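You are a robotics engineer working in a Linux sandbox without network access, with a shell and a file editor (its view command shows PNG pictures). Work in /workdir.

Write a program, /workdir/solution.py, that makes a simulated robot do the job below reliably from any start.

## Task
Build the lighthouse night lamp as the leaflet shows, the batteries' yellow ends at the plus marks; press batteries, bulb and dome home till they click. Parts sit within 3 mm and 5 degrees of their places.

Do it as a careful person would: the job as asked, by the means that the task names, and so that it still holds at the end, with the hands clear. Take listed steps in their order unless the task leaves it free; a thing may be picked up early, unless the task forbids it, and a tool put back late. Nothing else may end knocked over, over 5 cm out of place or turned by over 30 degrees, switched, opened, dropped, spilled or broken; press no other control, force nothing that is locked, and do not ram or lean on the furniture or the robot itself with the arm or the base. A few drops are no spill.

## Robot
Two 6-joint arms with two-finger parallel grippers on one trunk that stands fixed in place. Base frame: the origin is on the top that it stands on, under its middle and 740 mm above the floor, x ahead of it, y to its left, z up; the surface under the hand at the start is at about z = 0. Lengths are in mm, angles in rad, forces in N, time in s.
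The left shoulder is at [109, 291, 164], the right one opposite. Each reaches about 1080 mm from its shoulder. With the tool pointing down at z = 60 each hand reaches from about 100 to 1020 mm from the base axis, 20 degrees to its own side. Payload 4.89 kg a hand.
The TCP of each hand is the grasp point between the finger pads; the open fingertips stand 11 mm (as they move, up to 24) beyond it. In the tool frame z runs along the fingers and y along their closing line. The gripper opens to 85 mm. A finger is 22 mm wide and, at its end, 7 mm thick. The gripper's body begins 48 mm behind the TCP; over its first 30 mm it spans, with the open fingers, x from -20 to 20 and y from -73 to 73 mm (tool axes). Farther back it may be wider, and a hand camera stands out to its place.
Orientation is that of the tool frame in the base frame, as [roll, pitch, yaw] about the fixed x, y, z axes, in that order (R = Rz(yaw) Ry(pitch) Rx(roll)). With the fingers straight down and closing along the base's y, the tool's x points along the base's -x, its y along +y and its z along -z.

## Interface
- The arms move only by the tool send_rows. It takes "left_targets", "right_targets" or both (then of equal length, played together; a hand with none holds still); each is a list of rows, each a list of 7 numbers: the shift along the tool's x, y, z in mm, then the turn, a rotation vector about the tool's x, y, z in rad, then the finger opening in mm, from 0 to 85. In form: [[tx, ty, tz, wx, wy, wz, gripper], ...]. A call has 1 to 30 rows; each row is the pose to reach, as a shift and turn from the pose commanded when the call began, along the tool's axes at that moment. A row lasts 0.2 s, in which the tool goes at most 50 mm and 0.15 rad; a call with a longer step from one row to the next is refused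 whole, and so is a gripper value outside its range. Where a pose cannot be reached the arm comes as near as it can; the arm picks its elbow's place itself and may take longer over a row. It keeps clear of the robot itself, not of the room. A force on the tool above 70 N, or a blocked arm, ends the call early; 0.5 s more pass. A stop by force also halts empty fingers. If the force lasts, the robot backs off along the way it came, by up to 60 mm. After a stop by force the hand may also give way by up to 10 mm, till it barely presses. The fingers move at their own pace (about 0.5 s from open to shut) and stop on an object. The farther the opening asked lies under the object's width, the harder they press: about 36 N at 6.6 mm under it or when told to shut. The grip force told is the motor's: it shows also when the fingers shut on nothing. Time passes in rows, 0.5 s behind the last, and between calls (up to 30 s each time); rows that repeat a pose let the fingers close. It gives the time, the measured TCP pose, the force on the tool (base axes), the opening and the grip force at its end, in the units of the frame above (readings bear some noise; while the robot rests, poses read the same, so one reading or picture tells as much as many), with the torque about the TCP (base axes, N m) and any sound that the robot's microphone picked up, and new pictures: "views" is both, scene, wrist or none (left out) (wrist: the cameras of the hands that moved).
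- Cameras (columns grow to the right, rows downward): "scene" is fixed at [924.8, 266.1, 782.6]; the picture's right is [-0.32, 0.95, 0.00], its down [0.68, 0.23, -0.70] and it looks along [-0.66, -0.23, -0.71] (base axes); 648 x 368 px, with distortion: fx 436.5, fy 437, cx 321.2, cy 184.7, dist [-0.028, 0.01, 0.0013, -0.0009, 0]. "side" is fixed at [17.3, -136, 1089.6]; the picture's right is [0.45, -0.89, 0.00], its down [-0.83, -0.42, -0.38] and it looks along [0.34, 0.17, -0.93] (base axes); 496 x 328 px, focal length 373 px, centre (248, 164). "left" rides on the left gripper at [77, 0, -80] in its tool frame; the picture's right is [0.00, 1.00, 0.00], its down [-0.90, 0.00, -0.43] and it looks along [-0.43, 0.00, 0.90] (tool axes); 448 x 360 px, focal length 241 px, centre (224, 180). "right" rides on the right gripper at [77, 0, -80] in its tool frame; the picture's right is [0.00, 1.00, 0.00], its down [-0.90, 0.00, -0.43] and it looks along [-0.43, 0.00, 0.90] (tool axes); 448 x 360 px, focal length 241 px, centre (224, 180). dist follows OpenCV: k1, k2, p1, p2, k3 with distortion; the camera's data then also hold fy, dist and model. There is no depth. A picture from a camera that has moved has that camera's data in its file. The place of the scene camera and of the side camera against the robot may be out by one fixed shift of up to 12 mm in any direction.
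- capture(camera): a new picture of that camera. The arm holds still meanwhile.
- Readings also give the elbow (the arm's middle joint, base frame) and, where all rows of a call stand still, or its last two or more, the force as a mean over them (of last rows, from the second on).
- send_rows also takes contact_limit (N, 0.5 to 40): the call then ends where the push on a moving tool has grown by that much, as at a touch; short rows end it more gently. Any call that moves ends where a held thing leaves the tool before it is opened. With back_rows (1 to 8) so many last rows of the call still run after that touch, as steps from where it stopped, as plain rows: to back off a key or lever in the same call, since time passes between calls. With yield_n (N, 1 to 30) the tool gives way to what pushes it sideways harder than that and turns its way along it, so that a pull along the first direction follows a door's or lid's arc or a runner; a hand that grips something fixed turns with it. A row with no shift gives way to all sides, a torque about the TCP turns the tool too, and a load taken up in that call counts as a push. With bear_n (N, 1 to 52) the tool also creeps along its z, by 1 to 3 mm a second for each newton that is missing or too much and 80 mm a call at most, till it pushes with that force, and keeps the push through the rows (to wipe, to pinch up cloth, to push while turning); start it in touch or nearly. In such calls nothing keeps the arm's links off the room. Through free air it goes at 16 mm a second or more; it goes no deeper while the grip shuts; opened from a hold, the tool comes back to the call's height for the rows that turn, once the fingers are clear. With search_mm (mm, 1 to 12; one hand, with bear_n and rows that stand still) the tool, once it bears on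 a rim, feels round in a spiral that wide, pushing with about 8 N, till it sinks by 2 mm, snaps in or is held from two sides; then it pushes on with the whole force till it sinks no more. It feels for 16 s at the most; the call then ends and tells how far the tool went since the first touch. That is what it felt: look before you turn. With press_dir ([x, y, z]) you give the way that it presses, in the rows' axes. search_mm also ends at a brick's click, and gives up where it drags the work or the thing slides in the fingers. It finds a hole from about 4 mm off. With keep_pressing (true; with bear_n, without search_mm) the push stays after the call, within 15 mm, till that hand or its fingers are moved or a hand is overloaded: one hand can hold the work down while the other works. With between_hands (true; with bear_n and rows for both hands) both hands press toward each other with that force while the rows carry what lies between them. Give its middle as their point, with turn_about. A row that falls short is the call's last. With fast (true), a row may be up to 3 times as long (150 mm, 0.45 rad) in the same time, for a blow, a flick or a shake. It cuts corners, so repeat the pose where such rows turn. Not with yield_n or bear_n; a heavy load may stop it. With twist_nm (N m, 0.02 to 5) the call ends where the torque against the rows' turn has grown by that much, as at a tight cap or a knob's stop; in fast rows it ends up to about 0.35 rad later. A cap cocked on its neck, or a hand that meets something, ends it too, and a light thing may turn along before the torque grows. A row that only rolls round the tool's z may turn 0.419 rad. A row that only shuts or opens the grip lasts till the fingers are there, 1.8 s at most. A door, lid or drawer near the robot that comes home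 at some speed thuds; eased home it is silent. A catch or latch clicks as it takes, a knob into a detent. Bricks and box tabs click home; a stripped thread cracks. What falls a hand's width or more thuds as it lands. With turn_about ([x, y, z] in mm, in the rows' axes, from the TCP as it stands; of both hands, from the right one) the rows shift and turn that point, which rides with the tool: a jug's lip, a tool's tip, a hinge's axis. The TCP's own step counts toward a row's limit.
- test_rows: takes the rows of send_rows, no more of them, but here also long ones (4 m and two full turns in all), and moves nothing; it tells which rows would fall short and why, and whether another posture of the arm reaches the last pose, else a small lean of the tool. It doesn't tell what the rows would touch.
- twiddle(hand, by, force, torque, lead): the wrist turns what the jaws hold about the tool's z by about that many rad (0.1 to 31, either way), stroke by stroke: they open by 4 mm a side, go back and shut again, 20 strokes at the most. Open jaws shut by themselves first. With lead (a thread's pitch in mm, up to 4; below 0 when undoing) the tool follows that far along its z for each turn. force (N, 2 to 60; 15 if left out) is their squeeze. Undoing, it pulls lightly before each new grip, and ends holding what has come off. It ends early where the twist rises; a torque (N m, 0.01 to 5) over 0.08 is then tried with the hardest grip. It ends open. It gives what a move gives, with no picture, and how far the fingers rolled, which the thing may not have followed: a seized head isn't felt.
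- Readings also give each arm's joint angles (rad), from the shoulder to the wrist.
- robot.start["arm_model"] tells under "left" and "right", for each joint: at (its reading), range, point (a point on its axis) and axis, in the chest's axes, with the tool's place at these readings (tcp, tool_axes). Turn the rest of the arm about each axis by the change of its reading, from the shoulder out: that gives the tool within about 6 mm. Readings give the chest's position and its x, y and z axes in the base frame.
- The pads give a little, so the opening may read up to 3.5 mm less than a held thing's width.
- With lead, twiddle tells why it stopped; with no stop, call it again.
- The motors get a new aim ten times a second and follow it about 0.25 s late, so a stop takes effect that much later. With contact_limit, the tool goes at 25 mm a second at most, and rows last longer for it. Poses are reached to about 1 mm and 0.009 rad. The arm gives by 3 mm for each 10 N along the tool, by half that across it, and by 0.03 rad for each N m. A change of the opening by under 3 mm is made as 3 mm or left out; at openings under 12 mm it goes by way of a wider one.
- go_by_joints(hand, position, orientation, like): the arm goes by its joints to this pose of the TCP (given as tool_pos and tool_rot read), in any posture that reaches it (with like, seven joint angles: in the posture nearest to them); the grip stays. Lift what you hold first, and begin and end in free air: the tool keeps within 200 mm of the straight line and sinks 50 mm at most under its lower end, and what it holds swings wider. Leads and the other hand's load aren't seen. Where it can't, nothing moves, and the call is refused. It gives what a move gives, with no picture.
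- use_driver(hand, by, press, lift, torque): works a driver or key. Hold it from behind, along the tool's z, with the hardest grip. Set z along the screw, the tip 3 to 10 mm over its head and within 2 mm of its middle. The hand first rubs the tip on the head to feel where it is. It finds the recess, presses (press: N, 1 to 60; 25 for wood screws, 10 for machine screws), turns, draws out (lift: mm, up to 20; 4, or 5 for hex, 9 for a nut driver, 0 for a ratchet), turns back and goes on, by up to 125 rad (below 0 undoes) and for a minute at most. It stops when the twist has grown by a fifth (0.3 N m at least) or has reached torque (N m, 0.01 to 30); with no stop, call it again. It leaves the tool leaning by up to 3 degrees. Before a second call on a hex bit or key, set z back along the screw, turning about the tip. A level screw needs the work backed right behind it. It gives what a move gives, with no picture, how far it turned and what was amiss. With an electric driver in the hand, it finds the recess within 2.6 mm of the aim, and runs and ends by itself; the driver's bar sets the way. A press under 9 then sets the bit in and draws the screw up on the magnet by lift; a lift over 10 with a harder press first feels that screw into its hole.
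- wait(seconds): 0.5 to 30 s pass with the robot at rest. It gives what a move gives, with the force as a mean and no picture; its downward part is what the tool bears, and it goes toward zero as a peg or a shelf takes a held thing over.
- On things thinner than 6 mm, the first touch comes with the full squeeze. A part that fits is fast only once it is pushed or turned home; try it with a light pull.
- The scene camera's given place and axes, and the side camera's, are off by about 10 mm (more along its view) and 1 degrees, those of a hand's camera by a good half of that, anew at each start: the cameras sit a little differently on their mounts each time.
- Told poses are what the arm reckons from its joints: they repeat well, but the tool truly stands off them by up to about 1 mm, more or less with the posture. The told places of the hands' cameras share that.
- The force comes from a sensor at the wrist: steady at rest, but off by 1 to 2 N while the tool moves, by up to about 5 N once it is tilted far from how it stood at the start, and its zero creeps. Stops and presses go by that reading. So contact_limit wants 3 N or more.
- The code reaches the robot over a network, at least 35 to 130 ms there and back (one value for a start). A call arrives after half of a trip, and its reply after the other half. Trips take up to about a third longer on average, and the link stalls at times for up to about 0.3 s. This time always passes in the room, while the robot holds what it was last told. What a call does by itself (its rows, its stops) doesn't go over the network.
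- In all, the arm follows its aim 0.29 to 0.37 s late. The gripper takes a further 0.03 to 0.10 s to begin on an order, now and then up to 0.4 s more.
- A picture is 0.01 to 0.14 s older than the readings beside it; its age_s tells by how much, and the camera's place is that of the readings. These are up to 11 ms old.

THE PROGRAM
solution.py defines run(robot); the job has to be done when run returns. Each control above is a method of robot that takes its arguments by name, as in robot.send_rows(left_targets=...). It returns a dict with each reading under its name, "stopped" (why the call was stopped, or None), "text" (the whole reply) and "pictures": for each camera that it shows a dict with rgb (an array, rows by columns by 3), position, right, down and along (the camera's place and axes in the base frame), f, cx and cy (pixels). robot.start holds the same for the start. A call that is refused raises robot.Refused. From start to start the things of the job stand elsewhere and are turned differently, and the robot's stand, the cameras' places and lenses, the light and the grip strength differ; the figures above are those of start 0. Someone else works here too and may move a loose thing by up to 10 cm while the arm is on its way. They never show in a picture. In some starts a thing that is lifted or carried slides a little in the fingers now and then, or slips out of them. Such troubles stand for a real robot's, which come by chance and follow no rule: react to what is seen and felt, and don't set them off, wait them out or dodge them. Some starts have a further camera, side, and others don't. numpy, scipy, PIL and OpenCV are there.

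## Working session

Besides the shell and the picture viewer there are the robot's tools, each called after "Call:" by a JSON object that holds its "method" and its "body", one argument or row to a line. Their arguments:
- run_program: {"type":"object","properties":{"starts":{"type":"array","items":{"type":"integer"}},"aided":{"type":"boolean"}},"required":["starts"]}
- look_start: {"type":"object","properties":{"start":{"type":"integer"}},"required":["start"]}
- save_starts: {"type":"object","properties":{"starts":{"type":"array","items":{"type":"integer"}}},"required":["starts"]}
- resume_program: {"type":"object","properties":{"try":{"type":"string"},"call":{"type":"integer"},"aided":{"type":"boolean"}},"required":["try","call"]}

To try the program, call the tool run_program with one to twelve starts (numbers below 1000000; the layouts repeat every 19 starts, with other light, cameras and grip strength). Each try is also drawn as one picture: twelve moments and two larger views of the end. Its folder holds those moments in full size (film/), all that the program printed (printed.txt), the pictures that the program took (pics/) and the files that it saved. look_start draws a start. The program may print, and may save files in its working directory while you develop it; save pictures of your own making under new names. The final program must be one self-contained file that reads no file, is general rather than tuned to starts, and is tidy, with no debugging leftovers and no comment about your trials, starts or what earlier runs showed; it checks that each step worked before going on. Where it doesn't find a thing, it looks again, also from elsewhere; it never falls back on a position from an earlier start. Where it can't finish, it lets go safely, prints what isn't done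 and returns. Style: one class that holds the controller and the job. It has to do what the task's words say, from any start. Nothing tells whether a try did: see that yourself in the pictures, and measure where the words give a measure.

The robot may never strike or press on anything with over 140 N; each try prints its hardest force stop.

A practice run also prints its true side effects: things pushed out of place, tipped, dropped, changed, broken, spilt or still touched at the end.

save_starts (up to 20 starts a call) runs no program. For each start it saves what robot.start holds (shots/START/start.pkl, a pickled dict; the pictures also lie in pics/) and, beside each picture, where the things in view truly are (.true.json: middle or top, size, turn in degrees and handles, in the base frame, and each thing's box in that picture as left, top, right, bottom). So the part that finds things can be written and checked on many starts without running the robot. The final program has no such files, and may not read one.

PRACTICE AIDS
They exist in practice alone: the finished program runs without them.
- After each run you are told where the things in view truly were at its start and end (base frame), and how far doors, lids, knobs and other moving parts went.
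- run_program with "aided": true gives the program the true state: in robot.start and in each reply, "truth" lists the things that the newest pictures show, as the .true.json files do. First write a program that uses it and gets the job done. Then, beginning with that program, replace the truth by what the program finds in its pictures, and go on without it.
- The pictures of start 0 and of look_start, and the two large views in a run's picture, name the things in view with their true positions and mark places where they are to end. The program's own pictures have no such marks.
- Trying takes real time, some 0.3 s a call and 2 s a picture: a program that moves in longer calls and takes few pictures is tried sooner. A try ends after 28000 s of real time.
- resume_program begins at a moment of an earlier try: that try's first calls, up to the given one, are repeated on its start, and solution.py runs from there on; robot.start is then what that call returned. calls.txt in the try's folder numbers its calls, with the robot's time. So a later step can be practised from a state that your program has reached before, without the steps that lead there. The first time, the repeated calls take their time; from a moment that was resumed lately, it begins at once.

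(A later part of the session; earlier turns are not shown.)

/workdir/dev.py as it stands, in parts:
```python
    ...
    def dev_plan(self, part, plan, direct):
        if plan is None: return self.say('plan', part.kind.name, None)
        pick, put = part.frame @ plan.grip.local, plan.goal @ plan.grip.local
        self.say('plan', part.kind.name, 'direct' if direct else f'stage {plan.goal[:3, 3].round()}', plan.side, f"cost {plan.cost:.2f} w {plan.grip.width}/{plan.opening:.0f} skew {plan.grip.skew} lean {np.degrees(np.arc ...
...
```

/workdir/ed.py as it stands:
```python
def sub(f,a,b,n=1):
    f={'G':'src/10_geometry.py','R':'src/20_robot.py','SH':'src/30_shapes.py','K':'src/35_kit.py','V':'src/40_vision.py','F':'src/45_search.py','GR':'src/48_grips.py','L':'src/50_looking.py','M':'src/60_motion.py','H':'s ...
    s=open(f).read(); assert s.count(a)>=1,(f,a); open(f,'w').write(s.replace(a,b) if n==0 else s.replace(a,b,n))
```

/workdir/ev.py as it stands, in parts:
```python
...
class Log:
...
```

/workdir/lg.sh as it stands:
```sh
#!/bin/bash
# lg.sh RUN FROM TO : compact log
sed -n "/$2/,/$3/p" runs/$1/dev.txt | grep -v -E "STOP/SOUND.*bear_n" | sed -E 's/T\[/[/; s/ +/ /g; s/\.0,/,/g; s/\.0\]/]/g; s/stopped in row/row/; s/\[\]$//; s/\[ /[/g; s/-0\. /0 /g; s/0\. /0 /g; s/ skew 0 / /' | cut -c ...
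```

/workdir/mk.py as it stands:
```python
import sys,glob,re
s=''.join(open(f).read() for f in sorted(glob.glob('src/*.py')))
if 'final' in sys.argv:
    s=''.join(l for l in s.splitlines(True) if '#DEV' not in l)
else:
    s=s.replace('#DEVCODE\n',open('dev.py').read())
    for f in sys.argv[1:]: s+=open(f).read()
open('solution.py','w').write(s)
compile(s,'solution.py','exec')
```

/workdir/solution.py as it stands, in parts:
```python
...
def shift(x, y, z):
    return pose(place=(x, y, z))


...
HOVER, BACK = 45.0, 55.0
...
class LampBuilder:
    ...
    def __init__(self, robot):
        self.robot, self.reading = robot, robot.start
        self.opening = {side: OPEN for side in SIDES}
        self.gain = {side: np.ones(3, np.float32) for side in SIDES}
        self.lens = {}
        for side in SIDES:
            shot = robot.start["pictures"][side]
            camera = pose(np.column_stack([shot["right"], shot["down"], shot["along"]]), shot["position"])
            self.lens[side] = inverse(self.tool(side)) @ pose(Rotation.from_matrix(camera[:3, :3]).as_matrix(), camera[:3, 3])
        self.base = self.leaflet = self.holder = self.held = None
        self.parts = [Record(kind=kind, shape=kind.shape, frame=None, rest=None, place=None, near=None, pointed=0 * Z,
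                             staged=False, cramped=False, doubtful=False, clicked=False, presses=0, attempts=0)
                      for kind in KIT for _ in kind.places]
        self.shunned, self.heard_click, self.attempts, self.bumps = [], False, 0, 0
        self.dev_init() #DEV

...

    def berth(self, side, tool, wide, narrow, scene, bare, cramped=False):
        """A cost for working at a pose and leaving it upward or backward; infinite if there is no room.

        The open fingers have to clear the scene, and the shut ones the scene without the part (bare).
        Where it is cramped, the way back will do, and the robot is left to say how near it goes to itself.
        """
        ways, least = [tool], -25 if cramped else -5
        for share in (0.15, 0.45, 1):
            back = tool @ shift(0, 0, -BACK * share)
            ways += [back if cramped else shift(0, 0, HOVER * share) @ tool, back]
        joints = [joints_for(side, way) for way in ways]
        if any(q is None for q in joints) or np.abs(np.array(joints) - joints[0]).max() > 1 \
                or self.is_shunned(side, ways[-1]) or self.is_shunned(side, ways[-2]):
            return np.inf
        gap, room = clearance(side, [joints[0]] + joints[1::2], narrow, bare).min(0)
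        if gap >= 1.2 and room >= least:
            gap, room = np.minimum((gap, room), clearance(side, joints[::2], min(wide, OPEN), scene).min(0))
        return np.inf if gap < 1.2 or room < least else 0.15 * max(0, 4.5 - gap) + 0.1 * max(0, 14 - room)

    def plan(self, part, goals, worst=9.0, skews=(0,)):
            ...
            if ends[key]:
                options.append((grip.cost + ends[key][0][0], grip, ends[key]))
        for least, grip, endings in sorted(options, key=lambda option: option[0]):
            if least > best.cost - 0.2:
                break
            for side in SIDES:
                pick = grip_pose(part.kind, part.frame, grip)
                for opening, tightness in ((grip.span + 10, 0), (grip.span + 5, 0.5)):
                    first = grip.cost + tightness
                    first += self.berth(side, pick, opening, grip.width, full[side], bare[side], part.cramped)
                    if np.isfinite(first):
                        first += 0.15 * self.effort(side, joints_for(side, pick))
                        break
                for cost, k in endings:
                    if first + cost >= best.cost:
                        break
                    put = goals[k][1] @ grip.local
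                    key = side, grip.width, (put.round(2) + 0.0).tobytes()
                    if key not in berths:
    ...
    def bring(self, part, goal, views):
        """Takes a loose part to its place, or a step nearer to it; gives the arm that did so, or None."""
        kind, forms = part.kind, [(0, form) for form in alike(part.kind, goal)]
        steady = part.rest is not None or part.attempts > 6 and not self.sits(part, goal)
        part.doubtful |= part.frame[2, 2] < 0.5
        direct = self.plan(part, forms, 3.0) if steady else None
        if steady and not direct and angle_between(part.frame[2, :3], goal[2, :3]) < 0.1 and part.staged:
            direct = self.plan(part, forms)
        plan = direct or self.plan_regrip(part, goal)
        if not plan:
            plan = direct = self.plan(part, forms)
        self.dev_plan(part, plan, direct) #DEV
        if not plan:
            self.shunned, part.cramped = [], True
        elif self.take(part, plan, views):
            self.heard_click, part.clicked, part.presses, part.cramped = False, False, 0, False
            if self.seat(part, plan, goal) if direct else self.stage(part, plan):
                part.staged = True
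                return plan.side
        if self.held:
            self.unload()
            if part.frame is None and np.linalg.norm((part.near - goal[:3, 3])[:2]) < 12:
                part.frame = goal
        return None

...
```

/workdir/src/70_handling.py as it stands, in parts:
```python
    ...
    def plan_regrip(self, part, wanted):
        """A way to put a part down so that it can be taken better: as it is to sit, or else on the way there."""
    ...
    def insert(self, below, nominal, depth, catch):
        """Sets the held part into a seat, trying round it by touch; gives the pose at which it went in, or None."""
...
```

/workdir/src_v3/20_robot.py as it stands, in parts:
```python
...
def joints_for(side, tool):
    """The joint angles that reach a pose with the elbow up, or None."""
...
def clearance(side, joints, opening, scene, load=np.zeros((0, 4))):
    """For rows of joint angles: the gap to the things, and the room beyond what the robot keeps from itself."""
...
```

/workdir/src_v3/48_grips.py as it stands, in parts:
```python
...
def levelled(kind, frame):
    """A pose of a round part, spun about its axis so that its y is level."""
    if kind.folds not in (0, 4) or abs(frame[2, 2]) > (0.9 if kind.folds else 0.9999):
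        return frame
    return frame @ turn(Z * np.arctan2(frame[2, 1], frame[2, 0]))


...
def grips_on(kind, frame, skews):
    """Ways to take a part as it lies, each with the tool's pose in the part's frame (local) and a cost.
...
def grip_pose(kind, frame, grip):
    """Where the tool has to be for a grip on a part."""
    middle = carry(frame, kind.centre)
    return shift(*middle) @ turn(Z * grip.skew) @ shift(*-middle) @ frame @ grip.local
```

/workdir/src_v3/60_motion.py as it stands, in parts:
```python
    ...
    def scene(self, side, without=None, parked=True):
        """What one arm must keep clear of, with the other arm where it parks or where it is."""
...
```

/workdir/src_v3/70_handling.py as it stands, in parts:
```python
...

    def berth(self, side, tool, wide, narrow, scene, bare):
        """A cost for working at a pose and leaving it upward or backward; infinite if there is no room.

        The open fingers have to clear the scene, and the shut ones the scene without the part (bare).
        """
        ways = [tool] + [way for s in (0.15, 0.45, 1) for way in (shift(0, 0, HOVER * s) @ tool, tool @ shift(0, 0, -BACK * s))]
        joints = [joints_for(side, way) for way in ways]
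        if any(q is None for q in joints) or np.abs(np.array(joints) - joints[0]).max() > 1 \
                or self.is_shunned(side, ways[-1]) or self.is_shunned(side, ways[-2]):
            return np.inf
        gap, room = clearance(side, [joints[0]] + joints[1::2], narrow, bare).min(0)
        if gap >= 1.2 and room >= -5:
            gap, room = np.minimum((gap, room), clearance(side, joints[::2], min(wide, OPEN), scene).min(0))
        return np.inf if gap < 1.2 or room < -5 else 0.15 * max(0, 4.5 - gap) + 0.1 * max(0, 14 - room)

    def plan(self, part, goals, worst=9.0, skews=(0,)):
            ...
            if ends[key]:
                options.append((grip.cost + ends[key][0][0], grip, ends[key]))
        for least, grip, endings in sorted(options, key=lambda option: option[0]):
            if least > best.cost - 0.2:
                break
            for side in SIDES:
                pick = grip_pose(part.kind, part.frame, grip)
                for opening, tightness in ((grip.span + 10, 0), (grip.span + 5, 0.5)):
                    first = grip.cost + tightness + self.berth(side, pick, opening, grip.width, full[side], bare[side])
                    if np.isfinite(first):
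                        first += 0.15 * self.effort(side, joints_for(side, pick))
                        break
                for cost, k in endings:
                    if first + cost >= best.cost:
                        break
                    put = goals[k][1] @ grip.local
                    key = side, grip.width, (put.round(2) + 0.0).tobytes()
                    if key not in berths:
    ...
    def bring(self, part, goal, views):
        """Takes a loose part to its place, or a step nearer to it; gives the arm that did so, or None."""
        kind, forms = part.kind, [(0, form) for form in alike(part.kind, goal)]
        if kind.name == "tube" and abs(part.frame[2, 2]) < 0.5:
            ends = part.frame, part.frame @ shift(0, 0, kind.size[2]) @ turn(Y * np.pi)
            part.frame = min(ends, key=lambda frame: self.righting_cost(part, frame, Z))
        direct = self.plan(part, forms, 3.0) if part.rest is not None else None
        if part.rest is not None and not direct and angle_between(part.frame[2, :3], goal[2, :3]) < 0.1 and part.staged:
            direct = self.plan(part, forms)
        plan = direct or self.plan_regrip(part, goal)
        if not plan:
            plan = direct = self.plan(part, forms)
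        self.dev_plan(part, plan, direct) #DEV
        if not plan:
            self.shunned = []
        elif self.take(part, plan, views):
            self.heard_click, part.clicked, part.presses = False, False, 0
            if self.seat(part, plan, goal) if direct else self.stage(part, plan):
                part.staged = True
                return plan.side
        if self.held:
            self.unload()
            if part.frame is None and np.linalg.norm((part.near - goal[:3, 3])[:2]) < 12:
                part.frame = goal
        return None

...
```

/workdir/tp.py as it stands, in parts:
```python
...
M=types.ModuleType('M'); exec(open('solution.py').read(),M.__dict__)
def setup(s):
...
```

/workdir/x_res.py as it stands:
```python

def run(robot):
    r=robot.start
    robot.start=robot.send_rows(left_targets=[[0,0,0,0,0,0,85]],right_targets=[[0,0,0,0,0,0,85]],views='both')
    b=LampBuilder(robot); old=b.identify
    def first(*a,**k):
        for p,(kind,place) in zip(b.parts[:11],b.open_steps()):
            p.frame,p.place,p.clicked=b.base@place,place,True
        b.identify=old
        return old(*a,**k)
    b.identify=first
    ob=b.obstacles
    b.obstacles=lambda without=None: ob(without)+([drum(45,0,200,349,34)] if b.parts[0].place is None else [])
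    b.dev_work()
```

Call:
{"method": "resume_program", "body": {
  "try": "018_start98",
  "call": 441,
  "aided": true
}}

```text
start 98: the program ran to its end; ended at 1629 s after 252 calls; force stops 0; side effects: none; picture: runs/020_start98/film.png
truly, at the start (base frame, mm): keeper house middle [395.0, -230.0, 29.0], turned -90.0 degrees; house roof middle [417.0, -374.0, 32.0], turned -67.0 degrees; widest tower ring middle [455.0, 174.0, 27.0], turned 101.0 degrees; second widest tower ring middle [432.0, 349.0, 27.0], turned 124.0 degrees; second narrowest tower ring middle [415.0, 260.0, 27.0], turned -90.0 degrees; narrowest tower ring middle [320.0, 160.0, 27.0], turned -90.0 degrees; lantern gallery middle [305.0, -355.0, 20.0], turned -90.0 degrees; lantern tube middle [235.0, 260.0, 25.0], turned -90.0 degrees; poplar tree middle [132.0, 194.0, 28.0], turned -134.0 degrees; poplar tree middle [208.0, -36.0, 37.0], turned -104.0 degrees; lamp battery middle [174.0, -286.0, 12.0], turned -7.0 degrees; lamp battery middle [169.0, -227.0, 7.0], turned -160.0 degrees; lantern bulb middle [158.0, 317.0, 7.0], turned 134.0 degrees; lantern dome middle [196.0, -435.0, 20.0], turned -14.0 degrees; lighthouse leaflet middle [600.0, -30.0, 133.0], turned -90.0 degrees; lighthouse island base middle [335.0, -30.0, 26.0], turned -90.0 degrees
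truly, at the end (base frame, mm): keeper house middle [351.0, -71.0, 49.0], turned -90.0 degrees; house roof middle [351.0, -71.0, 86.0], turned -90.0 degrees; widest tower ring middle [349.0, 33.0, 47.0], turned 110.0 degrees; second widest tower ring middle [349.0, 34.0, 77.0], turned 90.0 degrees; second narrowest tower ring middle [349.0, 34.0, 107.0], turned -111.0 degrees; narrowest tower ring middle [349.0, 34.0, 137.0], turned -90.0 degrees; lantern gallery middle [349.0, 34.0, 160.0], turned -60.0 degrees; lantern tube middle [235.0, 260.0, 25.0], turned -90.0 degrees; poplar tree middle [284.0, -122.0, 57.0], turned -166.0 degrees; poplar tree middle [283.0, -9.0, 57.0], turned -92.0 degrees; lamp battery middle [336.0, -71.0, 40.0], turned -90.0 degrees; lamp battery middle [367.0, -71.0, 40.0], turned -90.0 degrees; lantern bulb middle [145.0, 392.0, 7.0], turned -51.0 degrees; lantern dome middle [196.0, -436.0, 20.0], turned -14.0 degrees
Stopped: the bulb cannot be put in its place.
Not done: bulb, tube, dome.
clock 1629 cpu 754 calls 203 views 89
```

```bash
cd /workdir && ./lg.sh 020_start98 "holder" "XXXX" 250 | head -24
```

```text
861s v13 holder 0.88 3 [-345.8 -100.5 0 ] [335.1 -30.7 9. ] -90.01
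861s v13 found bulb sc 0.89 sh 1.0 rest - [145.1 393. 7.1] d [0 0 0.] tilt 89.7 yaw 39.4 [145, 392, 7] err[-0.6 0.4 0.1] tilt 90 yaw -51.0
861s v13 found dome sc 0.88 sh 2.0 rest - [196. -434.2 16. ] d [0 0 0.] tilt 28.0 yaw 0.6 [196, -436, 20] err[-0.1 -0.1 -0.4] tilt 25 yaw -14.0
907s v18 found tube sc 0.82 sh 1.0 rest - [233.7 260.4 25.4] d [0 0 0.] tilt 0.2 yaw 0.2 [235, 260, 25] err[-1.3 0.4 0.4] tilt 0 yaw -90.0
928s v21 refit bulb sc 0.79 sh 3.0 rest 1 [145.7 392.4 7. ] d [0.6 -0.6 -0.1] tilt 90.0 yaw 40.5 [145, 392, 7] err[-0.1 -0.2 0 ] tilt 90 yaw -51.0
928s v21 plan bulb None
967s v23 built gallery sc 0.76 sh 2.0 rest - [348.3 33.5 157.3] d [-0.8 0.2 -0.7] tilt 0.6 yaw -90.7 [349, 34, 160] err[-0.7 -0.5 -1.2] tilt 0 yaw -60.0
979s v26 refit bulb sc 0.81 sh 3.0 rest 1 [145.7 392.7 7. ] d [0 0.3 0 ] tilt 90.0 yaw 40.9 [145, 392, 7] err[-0.1 0.1 0 ] tilt 90 yaw -51.0
979s v26 plan bulb None
1017s v28 built gallery sc 0.75 sh 2.0 rest - [348.3 33.7 157.3] d [-0.8 0.4 -0.7] tilt 0.5 yaw -90.2 [349, 34, 160] err[-0.7 -0.3 -1.2] tilt 0 yaw -60.0
1030s v31 refit bulb sc 0.80 sh 3.0 rest 1 [146. 392.8 7. ] d [0.3 0 0 ] tilt 90.0 yaw 41.2 [145, 392, 7] err[0.3 0.1 0 ] tilt 90 yaw -51.0
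1030s v31 plan bulb None
1068s v33 built gallery sc 0.76 sh 2.0 rest - [348.4 33.9 157.3] d [-0.7 0.6 -0.7] tilt 0.7 yaw -90.4 [349, 34, 160] err[-0.6 -0.1 -1.2] tilt 0 yaw -60.0
1080s v36 refit bulb sc 0.78 sh 3.0 rest 1 [145.6 392.7 7. ] d [-0.4 -0.1 0 ] tilt 90.0 yaw 41.3 [145, 392, 7] err[-0.2 0 0 ] tilt 90 yaw -51.0
1080s v36 plan bulb None
1118s v38 built gallery sc 0.71 sh 2.0 rest - [348.5 33.8 157. ] d [-0.7 0.5 -1. ] tilt 0.0 yaw -90.7 [349, 34, 160] err[-0.5 -0.2 -1.5] tilt 0 yaw -60.0
1131s v41 refit bulb sc 0.80 sh 3.0 rest 1 [145.4 392.5 7. ] d [-0.1 -0.2 0 ] tilt 90.0 yaw 41.0 [145, 392, 7] err[-0.3 -0.2 0 ] tilt 90 yaw -51.0
1131s v41 plan bulb None
1169s v43 built gallery sc 0.78 sh 2.0 rest - [348.4 33.6 157.2] d [-0.8 0.3 -0.8] tilt 0.6 yaw -90.1 [349, 34, 160] err[-0.7 -0.4 -1.3] tilt 0 yaw -60.0
1182s v46 refit bulb sc 0.77 sh 3.0 rest 1 [145.8 392.6 7. ] d [0.4 0.1 0 ] tilt 90.0 yaw 40.6 [145, 392, 7] err[0.1 -0.1 0 ] tilt 90 yaw -51.0
1182s v46 plan bulb None
1220s v48 built gallery sc 0.81 sh 2.0 rest - [348.3 33.8 157.3] d [-0.8 0.5 -0.7] tilt 0.6 yaw -90.9 [349, 34, 160] err[-0.7 -0.2 -1.2] tilt 0 yaw -60.0
1233s v51 refit bulb sc 0.77 sh 3.0 rest 1 [145.8 392.7 7. ] d [0 0.1 0 ] tilt 90.0 yaw 40.7 [145, 392, 7] err[0.1 0.1 0 ] tilt 90 yaw -51.0
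1233s v51 plan bulb None
```

```bash
cd /workdir && python3 mk.py && cat tp.py | head -40; python3 ev.py 020_start98:r19:r20:r21
```

```text
"""offline planner check from true layouts"""
import sys,time,pickle,numpy as np,types
from vlib import truth
from mock import Mock
M=types.ModuleType('M'); exec(open('solution.py').read(),M.__dict__)
def setup(s):
    st=pickle.load(open(f'shots/{s}/start.pkl','rb')); b=M.LampBuilder(Mock(M,st)); T=truth(s)
    y0=([t['centre'][1] for t in T if 'island' in t['name']]+[-80])[0]; b.base=M.shift(335,y0,9)@M.turn(-M.Z*np.pi/2)
    lf=[t for t in T if 'leaflet' in t['name']][0]['centre']; b.leaflet=M.shift(lf[0]-94.5,lf[1],0)@M.turn(M.Y*26.5*M.DEG)
    b.holder=M.Record(frame=b.base@M.shift(*M.HOLDER_AT,0)); r=dict(b.reading)
    for side in M.SIDES: r[side+'_joint angles']=np.insert(M.PARKED,2,0)
    b.reading=r; rng=np.random.default_rng(s)
    for k in M.KIT:
        n=b.NM.get(k.name,k.name.replace(' ring',' tower ring'))
        for p,t in zip([p for p in b.parts if p.kind is k],[t for t in T if t['name']==n]):
            c=np.array(t['centre']); Y=M.turn(M.Z*t['yaw']*M.DEG); mid=M.shift(0,0,-max(M.top_of(s) for s in k.solids)/2); p.rest=0
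            if k.name=='battery': p.frame=M.shift(*c)@Y@M.turn(M.Y*np.pi/2)@mid; p.rest=1 if c[2] in(7,16) else None
            elif t['tilt']>60: p.frame=M.shift(*c)@M.turn(M.Z*(t['yaw']+90*(k.name=='tube'))*M.DEG)@M.turn(M.Y*t['tilt']*M.DEG)@mid; p.rest=1 if t['tilt']<95 else None
            elif t['tilt']:
                l=M.carry(M.inverse(b.base),c); kk=np.argmax(np.abs(l[:2])-(390,140)); p.rest=None
                p.frame=M.shift(*c)@M.turn(np.cross(M.Z,b.base[:3,kk]*np.sign(l[kk]))*t['tilt']*M.DEG)@Y@mid
            else: p.frame=M.shift(*c)@Y@mid
    return b
def one(s):
    b=setup(s); out=[]
    for k in M.KIT:
        for place,p in zip(k.places,[p for p in b.parts if p.kind is k]):
            if p.frame is None: continue
            txt=''
            for _ in range(4):
                t0=time.time(); d=b.plan(p,[(0,g) for g in M.alike(k,b.base@place)],9 if txt and abs(p.frame[2,2]-place[2,2])<.1 else 3) if p.rest is not None else None
                pl=d or b.plan_regrip(p,b.base@place)
                if not pl: txt+=f' NONE {time.time()-t0:.0f}s'; break
                pick,put=M.grip_pose(k,p.frame,pl.grip),pl.goal@pl.grip.local
                if pl.cost>1.6 or not d or time.time()-t0>4 or txt: txt+=f" {'' if d else 'S'}{pl.side[0]}{pl.cost:.1f}/{np.degrees(np.arccos(min(1,-pick[2,2]))):.0f}/{np.degrees(np.arccos(min(1,-put[2,2]))):.0f}/{time.time()-t0:.0f}s{'K' if pl.grip.skew else ''}{'E' if pl.grip.width in(25,50,56) else ''}"
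                p.frame=M.shift(0,0,-2.5*getattr(pl,'in_holder',0))@pl.goal; p.rest=0; txt+='H'*getattr(pl,'in_holder',0)
                if d: break
            p.frame=b.base@place; p.place=place
            if txt: out.append(k.name[:9]+txt)
    return f'{s}: '+' | '.join(out)
```

View /workdir/v/a.png

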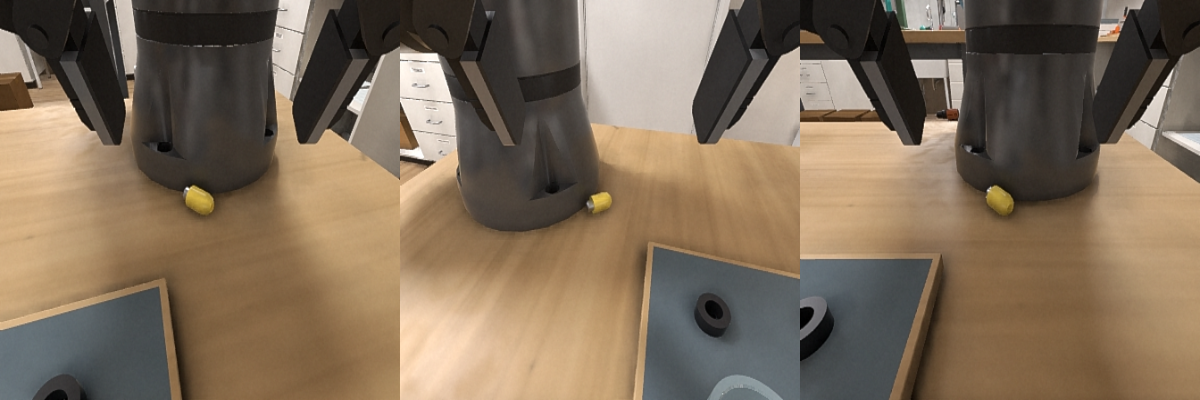

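```bash
cd /workdir && cat > t/cr.py <<'EOF'
import sys; sys.path.insert(0,'.')
from tp import *
from ev import Log
b=setup(3); L=Log('020_start98'); e=[e for e in L.events if e['what']=='refit'][0]
for p in b.parts[:11]: p.frame=None
p=b.parts[11]; p.frame=M.levelled(p.kind,e['frame']); p.rest=1; p.cramped=True
print(p.frame.round(2))
res=[]
for skews in ((0,),(-.35,.35,-.7,.7)):
  for g in M.grips_on(p.kind,p.frame,skews):
    t=M.grip_pose(p.kind,p.frame,g)
    if t[0,2]>-.3: continue
    for side in M.SIDES:
        q=M.joints_for(side,t)
        if q is None: continue
        a=M.clearance(side,q,g.width,b.scene(side,p))[0]; w=M.clearance(side,q,g.span+5,b.scene(side))[0]
        res.append((min(a[0],w[0]),min(a[1],w[1]),side,g.width,g.skew,round(g.cost,1),t[:3,2].round(2),t[:3,3].round(),g.local[:3,3].round(1),a.round(1),w.round(1)))
res.sort(key=lambda r:-min(r[0],1.3)-.05*min(r[1],0))
for r in res[:16]: print(*r[2:])
EOF
python3 t/cr.py
```

```text
[[  0.     0.65   0.76 135.44]
 [  0.    -0.76   0.65 383.65]
 [  1.    -0.    -0.     7.04]
 [  0.     0.     0.     1.  ]]
right 14 -0.7 5.2 [-0.87 -0.01 -0.5 ] [160. 393.  23.] [15.6 -0.  28.1] [ 0.2 -9. ] [ -0.3 -10.3]
left 14 -0.7 5.2 [-0.87 -0.01 -0.5 ] [160. 393.  23.] [15.6 -0.  28.1] [ 0.2 -9. ] [ -0.3 -10.3]
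left 14 -0.7 5.2 [-0.87 -0.01 -0.5 ] [160. 393.  23.] [16.1 -0.  27.8] [-0.  -9.2] [ -0.6 -10.6]
right 14 -0.7 5.2 [-0.87 -0.01 -0.5 ] [160. 393.  23.] [16.1 -0.  27.8] [-0.  -9.2] [ -0.6 -10.6]
left 14 -0.7 5.0 [-0.87 -0.01 -0.5 ] [159. 393.  21.] [14.  -0.  27.3] [-0.6 -9.8] [ -1.1 -11.1]
right 14 -0.7 5.0 [-0.87 -0.01 -0.5 ] [159. 393.  21.] [14.  -0.  27.3] [-0.6 -9.8] [ -1.1 -11.1]
right 14 -0.7 2.3 [-0.5  -0.   -0.87] [156. 393.  24.] [17.3  0.  24. ] [ -1.2 -13. ] [ -0.4 -14.4]
left 14 0 6.5 [-0.74 -0.46 -0.48] [163. 402.  23.] [15.5  4.2 32.8] [ -0.7 -12.5] [ -1.3 -14.3]
left 14 0 6.4 [-0.74 -0.46 -0.48] [161. 400.  23.] [15.5  4.2 30.3] [ -0.7 -14.2] [ -1.3 -16. ]
left 14 -0.7 5.1 [-0.87 -0.01 -0.5 ] [159. 393.  22.] [14.9 -0.  26.8] [ -1.1 -10.3] [ -1.6 -11.6]
right 14 -0.7 5.1 [-0.87 -0.01 -0.5 ] [159. 393.  22.] [14.9 -0.  26.8] [ -1.1 -10.3] [ -1.6 -11.6]
right 14 -0.7 4.8 [-0.87 -0.01 -0.5 ] [159. 393.  19.] [12.  -0.  26.7] [ -1.8 -10.3] [ -1.7 -11.7]
left 14 -0.7 4.8 [-0.87 -0.01 -0.5 ] [159. 393.  19.] [12.  -0.  26.7] [ -1.8 -10.3] [ -1.7 -11.7]
left 14 0 6.5 [-0.74 -0.46 -0.48] [163. 402.  22.] [15.1  4.  33.1] [ -1.1 -12.4] [ -1.7 -14.2]
left 14 0 6.3 [-0.74 -0.46 -0.48] [161. 400.  22.] [15.1  4.  30.6] [ -1.1 -14.1] [ -1.7 -15.9]
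left 14 0 5.1 [-0.66 -0.32 -0.68] [160. 398.  25.] [18.5  4.9 28.2] [ -0.8 -24.2] [ -1.4 -24.2]
```

```bash
cd /workdir && python3 - <<'EOF'
from ed import sub
sub('GR','def grips_on(kind, frame, skews):','def grips_on(part, skews):')
sub('GR','''    for number, (height, width, line) in enumerate(kind.grips if skews == (0,) else kind.grips[:1]):
''','''    kind, frame = part.kind, part.frame
    for number, (height, width, line) in enumerate(kind.grips[:1] if any(skews) and not part.cramped else kind.grips):
''')
sub('H','grips_on(part.kind, part.frame, skews)','grips_on(part, skews)')
EOF
python3 mk.py; sed -i 's/M.grips_on(p.kind,p.frame,skews)/M.grips_on(p,skews)/; s/res\[:16\]/res[:8]/' t/cr.py; cat >> t/cr.py <<'EOF'
t0=time.time(); pl=b.plan_regrip(p,b.base@p.kind.places[0]); print(time.time()-t0); b.dev_plan(p,pl,None); print(open('dev.txt').read())
EOF
python3 t/cr.py
```

```text
[[  0.     0.65   0.76 135.44]
 [  0.    -0.76   0.65 383.65]
 [  1.    -0.    -0.     7.04]
 [  0.     0.     0.     1.  ]]
right 14 -0.7 5.5 [-0.87 -0.01 -0.5 ] [165. 393.  23.] [15.6 -0.  33.1] [ 1.9 -4.1] [ 2.3 -5.4]
left 14 -0.7 5.5 [-0.87 -0.01 -0.5 ] [165. 393.  23.] [15.6 -0.  33.1] [ 1.9 -4.1] [ 2.3 -5.4]
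left 14 -0.7 5.5 [-0.87 -0.01 -0.5 ] [165. 393.  23.] [16.1 -0.  32.8] [ 2.3 -4.3] [ 2.8 -5.6]
right 14 -0.7 5.5 [-0.87 -0.01 -0.5 ] [165. 393.  23.] [16.1 -0.  32.8] [ 2.3 -4.3] [ 2.8 -5.6]
right 14 -0.7 5.4 [-0.87 -0.01 -0.5 ] [163. 393.  23.] [15.6 -0.  30.6] [ 1.9 -6.5] [ 2.2 -7.8]
left 14 -0.7 5.4 [-0.87 -0.01 -0.5 ] [163. 393.  23.] [15.6 -0.  30.6] [ 1.9 -6.5] [ 2.2 -7.8]
right 14 -0.7 5.4 [-0.87 -0.01 -0.5 ] [163. 393.  23.] [16.1 -0.  30.3] [ 2.3 -6.8] [ 1.9 -8.1]
left 14 -0.7 5.4 [-0.87 -0.01 -0.5 ] [163. 393.  23.] [16.1 -0.  30.3] [ 2.3 -6.8] [ 1.9 -8.1]
54.054991006851196
0s v-1 plan bulb stage [138. 198.   7.] right cost 9.44 w 25/45 skew 0.7 lean 60/0 [15.4 13.7 12.4]
```

```bash
cd /workdir && python3 - <<'EOF'
from ed import sub
sub('GR','''    for number, (height, width, line) in enumerate(kind.grips[:1] if any(skews) and not part.cramped else kind.grips):
''','''    sideways = [grip for grip in kind.grips if grip[2] is None][:None if part.cramped else 1]
    for number, (height, width, line) in enumerate(sideways if any(skews) else kind.grips):
''')
EOF
python3 mk.py; python3 t/cr.py | tail -3; python3 mk.py x_res.py
```

```text
53.52392530441284
0s v-1 plan bulb stage [137. 202.   7.] right cost 9.62 w 14/36 skew -0.7 lean 45/45 [18.7  0.  28.6]
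```

Call:
{"method": "resume_program", "body": {
  "try": "018_start98",
  "call": 441,
  "aided": true
}}

```text
start 98: the program ran to its end; ended at 1837 s after 365 calls; force stops 0; side effects: none; picture: runs/021_start98/film.png
truly, at the start (base frame, mm): keeper house middle [395.0, -230.0, 29.0], turned -90.0 degrees; house roof middle [417.0, -374.0, 32.0], turned -67.0 degrees; widest tower ring middle [455.0, 174.0, 27.0], turned 101.0 degrees; second widest tower ring middle [432.0, 349.0, 27.0], turned 124.0 degrees; second narrowest tower ring middle [415.0, 260.0, 27.0], turned -90.0 degrees; narrowest tower ring middle [320.0, 160.0, 27.0], turned -90.0 degrees; lantern gallery middle [305.0, -355.0, 20.0], turned -90.0 degrees; lantern tube middle [235.0, 260.0, 25.0], turned -90.0 degrees; poplar tree middle [132.0, 194.0, 28.0], turned -134.0 degrees; poplar tree middle [208.0, -36.0, 37.0], turned -104.0 degrees; lamp battery middle [174.0, -286.0, 12.0], turned -7.0 degrees; lamp battery middle [169.0, -227.0, 7.0], turned -160.0 degrees; lantern bulb middle [158.0, 317.0, 7.0], turned 134.0 degrees; lantern dome middle [196.0, -435.0, 20.0], turned -14.0 degrees; lighthouse leaflet middle [600.0, -30.0, 133.0], turned -90.0 degrees; lighthouse island base middle [335.0, -30.0, 26.0], turned -90.0 degrees
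truly, at the end (base frame, mm): keeper house middle [351.0, -71.0, 49.0], turned -90.0 degrees; house roof middle [351.0, -71.0, 86.0], turned -90.0 degrees; widest tower ring middle [349.0, 33.0, 47.0], turned 110.0 degrees; second widest tower ring middle [349.0, 34.0, 77.0], turned 90.0 degrees; second narrowest tower ring middle [349.0, 34.0, 107.0], turned -111.0 degrees; narrowest tower ring middle [349.0, 34.0, 137.0], turned -90.0 degrees; lantern gallery middle [349.0, 34.0, 160.0], turned -60.0 degrees; lantern tube middle [235.0, 260.0, 25.0], turned -90.0 degrees; poplar tree middle [284.0, -122.0, 57.0], turned -166.0 degrees; poplar tree middle [283.0, -9.0, 57.0], turned -92.0 degrees; lantern bulb middle [145.0, 392.0, 7.0], turned -51.0 degrees; lantern dome middle [196.0, -436.0, 20.0], turned -14.0 degrees
Stopped: the bulb cannot be put in its place.
Not done: bulb, tube, dome.
clock 1837 cpu 964 calls 288 views 100
```

```bash
cd /workdir && ./lg.sh 021_start98 "holder" "XXXX" 290 | grep -v -E "built|refit" | sed -n 4,30p
```

```text
906s v18 found tube sc 0.82 sh 1.0 rest - [234. 260.5 25.7] d [0 0 0.] tilt 0.2 yaw 0.9 [235, 260, 25] err[-1. 0.5 0.7] tilt 0 yaw -90.0
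927s v21 plan bulb None
979s v26 plan bulb stage [137. 201. 7.] right cost 9.42 w 14/36 skew -0.7 lean 45/45 [18.7 0 28.6]
1013s v27 last bulb sc 0.77 sh 5.0 rest - [145.7 392.7 7. ] d [-0.1 0.1 0 ] tilt 90.0 yaw -138.4 [145, 392, 7] err[0 0.1 0 ] tilt 90 yaw -51.0
1013s v27 SHORT right 0 [[1.094, 1.126, 0.72, 1.397, 0.902, -2.232], array([1.4, -10.5])] [1.35 -0.31 1.11 0.8 1.57 0.8 ] (row 1: the arm would meet the robot's body; short by 36.0 mm and 0.0 rad; no clear postur
1013s v27 SHORT right 0 [[1.094, 1.126, 0.72, 1.397, 0.902, -2.232], array([1.4, -10.5])] [1.35 -0.31 1.11 0.8 1.57 0.8 ] (row 1: the arm would meet the robot's body; short by 36.0 mm and 0.0 rad; another posture
1035s v32 plan bulb stage [137. 201. 7.] right cost 9.59 w 14/36 skew -0.7 lean 45/45 [18.7 0 28.6]
1074s v33 last bulb sc 0.74 sh 5.0 rest - [145.1 392.7 7. ] d [-0.6 0.2 0 ] tilt 90.0 yaw -138.9 [145, 392, 7] err[-0.7 0.1 0 ] tilt 90 yaw -51.0
1074s v33 SHORT right 0 [[1.093, 1.12, 0.734, 1.411, 0.899, 0.919], array([0.9, -10.9])] [1.35 -0.31 1.11 0.8 1.57 0.8 ] (row 1: the arm would meet the robot's body; short by 37.0 mm and 0.0 rad; no clear postur
1074s v33 SHORT right 0 [[1.093, 1.12, 0.734, 1.411, 0.899, 0.919], array([0.9, -10.9])] [1.35 -0.31 1.11 0.8 1.57 0.8 ] (row 1: the arm would meet the robot's body; short by 37.0 mm and 0.0 rad; another posture
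1103s v38 plan bulb stage [146. 217. 7.] left cost 9.82 w 14/36 skew -0.7 lean 45/45 [18.7 0 28.6]
1149s v39 last bulb sc 0.77 sh 5.0 rest - [144.8 392.6 7. ] d [-0.6 0 0 ] tilt 90.0 yaw -139.5 [145, 392, 7] err[-1. 0 0.] tilt 90 yaw -51.0
1149s v39 SHORT left 0 [[-0.419, -0.15, 2.675, 1.783, 1.858, -0.299], array([0.9, -11. ])] [1.35 -0.3 1.1 0.8 1.57 0.8 ] (row 1: the arm would meet the robot's body; short by 37.0 mm and 0.0 rad; no clear postur
1149s v39 SHORT left 0 [[-0.419, -0.15, 2.675, 1.783, 1.858, -0.299], array([0.9, -11. ])] [1.35 -0.3 1.1 0.8 1.57 0.8 ] (row 1: the arm would meet the robot's body; short by 37.0 mm and 0.0 rad; another posture
1185s v44 plan bulb stage [146. 217. 7.] left cost 9.75 w 14/36 skew -0.7 lean 45/45 [18.7 0 28.6]
1234s v45 last bulb sc 0.72 sh 5.0 rest - [145.7 392.7 7. ] d [0.1 0.1 0 ] tilt 90.0 yaw -139.3 [145, 392, 7] err[0 0.1 0 ] tilt 90 yaw -51.0
1234s v45 SHORT left 0 [[-0.42, -0.147, 2.673, 1.783, 1.856, 2.844], array([1.7, -10.2])] [1.35 -0.3 1.1 0.8 1.57 0.8 ] (row 1: the arm would meet the robot's body; short by 36.0 mm and 0.0 rad; no clear postur
1234s v45 SHORT left 0 [[-0.42, -0.147, 2.673, 1.783, 1.856, 2.844], array([1.7, -10.2])] [1.35 -0.3 1.1 0.8 1.57 0.8 ] (row 1: the arm would meet the robot's body; short by 36.0 mm and 0.0 rad; another posture
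1267s v50 plan bulb None
1318s v55 plan bulb stage [137. 201. 7.] right cost 9.51 w 14/36 skew -0.7 lean 45/45 [18.7 0 28.6]
1352s v56 last bulb sc 0.77 sh 5.0 rest - [145.6 392.7 7. ] d [0 0 -0.] tilt 90.0 yaw -137.8 [145, 392, 7] err[-0.1 0 0 ] tilt 90 yaw -51.0
1352s v56 SHORT right 0 [[1.095, 1.133, 0.705, 1.382, 0.907, -2.243], array([1. , -10.8])] [1.35 -0.3 1.1 0.8 1.57 0.8 ] (row 1: the arm would meet the robot's body; short by 37.0 mm and 0.017 rad; no clear post
1352s v56 SHORT right 0 [[1.095, 1.133, 0.705, 1.382, 0.907, -2.243], array([1. , -10.8])] [1.35 -0.3 1.1 0.8 1.57 0.8 ] (row 1: the arm would meet the robot's body; short by 37.0 mm and 0.017 rad; another postu
1374s v61 plan bulb stage [137. 201. 7.] right cost 9.54 w 14/36 skew -0.7 lean 45/45 [18.7 0 28.6]
1413s v62 last bulb sc 0.73 sh 5.0 rest - [145.2 392.8 7. ] d [-0.6 0.2 0 ] tilt 90.0 yaw -139.3 [145, 392, 7] err[-0.6 0.1 0 ] tilt 90 yaw -51.0
1413s v62 SHORT right 0 [[1.093, 1.116, 0.743, 1.42, 0.896, 0.927], array([1.2, -10.7])] [1.35 -0.3 1.1 0.8 1.57 0.8 ] (row 1: the arm would meet the robot's body; short by 36.0 mm and 0.0 rad; no clear postur
1413s v62 SHORT right 0 [[1.093, 1.116, 0.743, 1.42, 0.896, 0.927], array([1.2, -10.7])] [1.35 -0.3 1.1 0.8 1.57 0.8 ] (row 1: the arm would meet the robot's body; short by 36.0 mm and 0.0 rad; another posture
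```

```bash
cd /workdir && grep -c "plan .* None" runs/01[4-8]*/dev.txt | grep -v ":0"; echo; grep -h "SHORT" runs/01[68]*/dev.txt | wc -l; for f in runs/01[68]*/dev.txt; do awk -v f=$f '/found/ && $1+0>130 {print f, $1,$4,$5,$6}' $f | cut -c6-60; done | awk '{print}' | head -40
```

```text
runs/014_start19/dev.txt:1
runs/014_start30/dev.txt:1
runs/014_start35/dev.txt:1
runs/017_start87/dev.txt:1
runs/018_start98/dev.txt:13

6
016_start48/dev.txt 859s tube sc 0.60
016_start53/dev.txt 182s battery sc 0.80
016_start56/dev.txt 576s widest ring sc
016_start58/dev.txt 262s roof sc 0.92
018_start101/dev.txt 746s second widest ring
018_start103/dev.txt 221s battery sc 0.90
018_start103/dev.txt 256s battery sc 0.79
018_start107/dev.txt 556s second narrowest ring
018_start108/dev.txt 492s narrowest ring sc
018_start109/dev.txt 586s tree sc 0.89
018_start98/dev.txt 767s bulb sc 0.86
```

```bash
cd /workdir && python3 - <<'EOF'
from ed import sub
sub('H','''        return np.inf if gap < 1.2 or room < least else 0.15 * max(0, 4.5 - gap) + 0.1 * max(0, 14 - room)''','''        return np.inf if gap < 1.2 or room < least else 0.15 * max(0, 4.5 - gap) + max(0, 1.4 - 0.1 * room, -3 - 0.9 * room)''')
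sub('H','worst + 5 * part.cramped','worst + 6 * part.cramped')
EOF
python3 mk.py; python3 t/cr.py | tail -3; python3 mk.py x_res.py
```

```text
58.591350078582764
0s v-1 plan bulb stage [147. 218.   7.] left cost 12.18 w 14/36 skew -0.7 lean 60/60 [15.6 -0.  33.1]
```

Call:
{"method": "resume_program", "body": {
  "try": "018_start98",
  "call": 441,
  "aided": true
}}

```text
start 98: the program ran to its end; ended at 1836 s after 367 calls; force stops 0; side effects: none; picture: runs/022_start98/film.png
truly, at the start (base frame, mm): keeper house middle [395.0, -230.0, 29.0], turned -90.0 degrees; house roof middle [417.0, -374.0, 32.0], turned -67.0 degrees; widest tower ring middle [455.0, 174.0, 27.0], turned 101.0 degrees; second widest tower ring middle [432.0, 349.0, 27.0], turned 124.0 degrees; second narrowest tower ring middle [415.0, 260.0, 27.0], turned -90.0 degrees; narrowest tower ring middle [320.0, 160.0, 27.0], turned -90.0 degrees; lantern gallery middle [305.0, -355.0, 20.0], turned -90.0 degrees; lantern tube middle [235.0, 260.0, 25.0], turned -90.0 degrees; poplar tree middle [132.0, 194.0, 28.0], turned -134.0 degrees; poplar tree middle [208.0, -36.0, 37.0], turned -104.0 degrees; lamp battery middle [174.0, -286.0, 12.0], turned -7.0 degrees; lamp battery middle [169.0, -227.0, 7.0], turned -160.0 degrees; lantern bulb middle [158.0, 317.0, 7.0], turned 134.0 degrees; lantern dome middle [196.0, -435.0, 20.0], turned -14.0 degrees; lighthouse leaflet middle [600.0, -30.0, 133.0], turned -90.0 degrees; lighthouse island base middle [335.0, -30.0, 26.0], turned -90.0 degrees
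truly, at the end (base frame, mm): keeper house middle [351.0, -71.0, 49.0], turned -90.0 degrees; house roof middle [351.0, -71.0, 86.0], turned -90.0 degrees; widest tower ring middle [349.0, 33.0, 47.0], turned 110.0 degrees; second widest tower ring middle [349.0, 34.0, 77.0], turned 90.0 degrees; second narrowest tower ring middle [349.0, 34.0, 107.0], turned -111.0 degrees; narrowest tower ring middle [349.0, 34.0, 137.0], turned -90.0 degrees; lantern gallery middle [349.0, 34.0, 160.0], turned -60.0 degrees; lantern tube middle [235.0, 260.0, 25.0], turned -90.0 degrees; poplar tree middle [284.0, -122.0, 57.0], turned -166.0 degrees; poplar tree middle [283.0, -9.0, 57.0], turned -92.0 degrees; lantern bulb middle [145.0, 392.0, 7.0], turned -51.0 degrees; lantern dome middle [196.0, -436.0, 20.0], turned -14.0 degrees
Stopped: the bulb cannot be put in its place.
Not done: bulb, tube, dome.
clock 1836 cpu 1030 calls 289 views 100
```

```bash
cd /workdir && ./lg.sh 022_start98 "holder" "XXXX" 250 | grep -v -E "built|refit|last" | sed -n 4,16p
```

```text
905s v18 found tube sc 0.81 sh 1.0 rest - [234.1 260.8 25.5] d [0 0 0.] tilt 0.1 yaw 0.3 [235, 260, 25] err[-0.9 0.8 0.5] tilt 0 yaw -90.0
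926s v21 plan bulb None
977s v26 plan bulb stage [146. 217. 7.] left cost 12.73 w 14/36 skew -0.7 lean 60/60 [15.6 0 33.1]
1022s v27 SHORT left 0 [[-0.376, 0.156, 2.548, 1.683, 1.869, -0.178], array([2.6, -7. ])] [1.35 -0.3 1.1 0.8 1.57 0.79] (row 1: the arm would meet the robot's body; short by 27.0 mm and 0.0 rad; no clear postur
1022s v27 SHORT left 0 [[-0.376, 0.156, 2.548, 1.683, 1.869, -0.178], array([2.6, -7. ])] [1.35 -0.3 1.1 0.8 1.57 0.79] (row 1: the arm would meet the robot's body; short by 27.0 mm and 0.0 rad; another posture
1056s v32 plan bulb stage [137. 201. 7.] right cost 12.84 w 14/36 skew -0.7 lean 45/45 [18.7 0 28.6]
1090s v33 SHORT right 0 [[1.092, 1.12, 0.734, 1.411, 0.899, -2.222], array([1.7, -10.2])] [1.35 -0.29 1.09 0.8 1.57 0.8 ] (row 1: the arm would meet the robot's body; short by 34.0 mm and 0.017 rad; no clear post
1090s v33 SHORT right 0 [[1.092, 1.12, 0.734, 1.411, 0.899, -2.222], array([1.7, -10.2])] [1.35 -0.29 1.09 0.8 1.57 0.8 ] (row 1: the arm would meet the robot's body; short by 34.0 mm and 0.017 rad; another postu
1112s v38 plan bulb stage [137. 201. 7.] right cost 12.88 w 14/36 skew -0.7 lean 45/45 [18.7 0 28.6]
1152s v39 SHORT right 0 [[1.091, 1.106, 0.765, 1.443, 0.89, 0.943], array([1.3, -10.6])] [1.35 -0.29 1.09 0.8 1.57 0.8 ] (row 1: the arm would meet the robot's body; short by 36.0 mm and 0.0 rad; no clear postur
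1152s v39 SHORT right 0 [[1.091, 1.106, 0.765, 1.443, 0.89, 0.943], array([1.3, -10.6])] [1.35 -0.29 1.09 0.8 1.57 0.8 ] (row 1: the arm would meet the robot's body; short by 36.0 mm and 0.0 rad; another posture
1179s v44 plan bulb stage [146. 217. 7.] left cost 12.68 w 14/36 skew -0.7 lean 45/45 [18.7 0 28.6]
1227s v45 SHORT left 0 [[-0.401, -0.145, 2.671, 1.786, 1.861, 2.839], array([2.5, -9.4])] [1.34 -0.3 1.1 0.79 1.57 0.79] (row 1: the arm would meet the robot's body; short by 35.0 mm and 0.017 rad; no clear post
```

```bash
cd /workdir && python3 - <<'EOF'
from ed import sub
sub('H','''    def berth(self, side, tool, wide, narrow, scene, bare, cramped=False):
        """A cost for working at a pose and leaving it upward or backward; infinite if there is no room.

        The open fingers have to clear the scene, and the shut ones the scene without the part (bare).
        Where it is cramped, the way back will do, and the robot is left to say how near it goes to itself.
        """
        ways, least = [tool], -25 if cramped else -5
        for share in (0.15, 0.45, 1):
            back = tool @ shift(0, 0, -BACK * share)
            ways += [back if cramped else shift(0, 0, HOVER * share) @ tool, back]
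''','''    def berth(self, side, tool, wide, narrow, scene, bare):
        """A cost for working at a pose and leaving it upward or backward; infinite if there is no room.

        The open fingers have to clear the scene, and the shut ones the scene without the part (bare).
        """
        ways = [tool] + [way for s in (0.15, 0.45, 1) for way in (shift(0, 0, HOVER * s) @ tool, tool @ shift(0, 0, -BACK * s))]
''')
sub('H','if gap >= 1.2 and room >= least:','if gap >= 1.2 and room >= -5:')
sub('H','''room < least else 0.15 * max(0, 4.5 - gap) + max(0, 1.4 - 0.1 * room, -3 - 0.9 * room)''','''room < -5 else 0.15 * max(0, 4.5 - gap) + 0.1 * max(0, 14 - room)''')
sub('H','worst + 6 * part.cramped','worst')
sub('H','''                    first = grip.cost + tightness
                    first += self.berth(side, pick, opening, grip.width, full[side], bare[side], part.cramped)
''','''                    first = grip.cost + tightness + self.berth(side, pick, opening, grip.width, full[side], bare[side])
''')
sub('H','self.shunned, part.cramped = [], True','self.shunned = []')
sub('H','part.presses, part.cramped = False, False, 0, False','part.presses = False, False, 0')
sub('L',' cramped=False,','')
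sub('GR','def grips_on(part, skews):','def grips_on(kind, frame, skews):')
sub('GR','''    kind, frame = part.kind, part.frame
    sideways = [grip for grip in kind.grips if grip[2] is None][:None if part.cramped else 1]
    for number, (height, width, line) in enumerate(sideways if any(skews) else kind.grips):
''','''    for number, (height, width, line) in enumerate(kind.grips[:1] if any(skews) else kind.grips):
''')
sub('H','grips_on(part, skews)','grips_on(part.kind, part.frame, skews)')
EOF
grep -n cramped src/*; python3 mk.py; cp -r src src_v4; python3 -c "
import solution as s; print([tuple(round(x,2) for x in p) for p in s.PROBES])"
```

```text
[(0.0, 0.0), (0.9, 0.0), (0.45, -0.78), (0.45, 0.78), (-0.9, 0.0), (1.8, 0.0), (-0.45, -0.78), (-0.45, 0.78), (1.35, -0.78), (1.35, 0.78), (-1.35, -0.78), (-1.35, 0.78), (2.25, -0.78), (2.25, 0.78), (-1.8, 0.0), (2.7, 0.0), (0.0, -1.56), (0.0, 1.56), (0.9, -1.56), (0.9, 1.56), (-0.9, -1.56), (-0.9, 1.56), (1.8, -1.56), (1.8, 1.56)]
```

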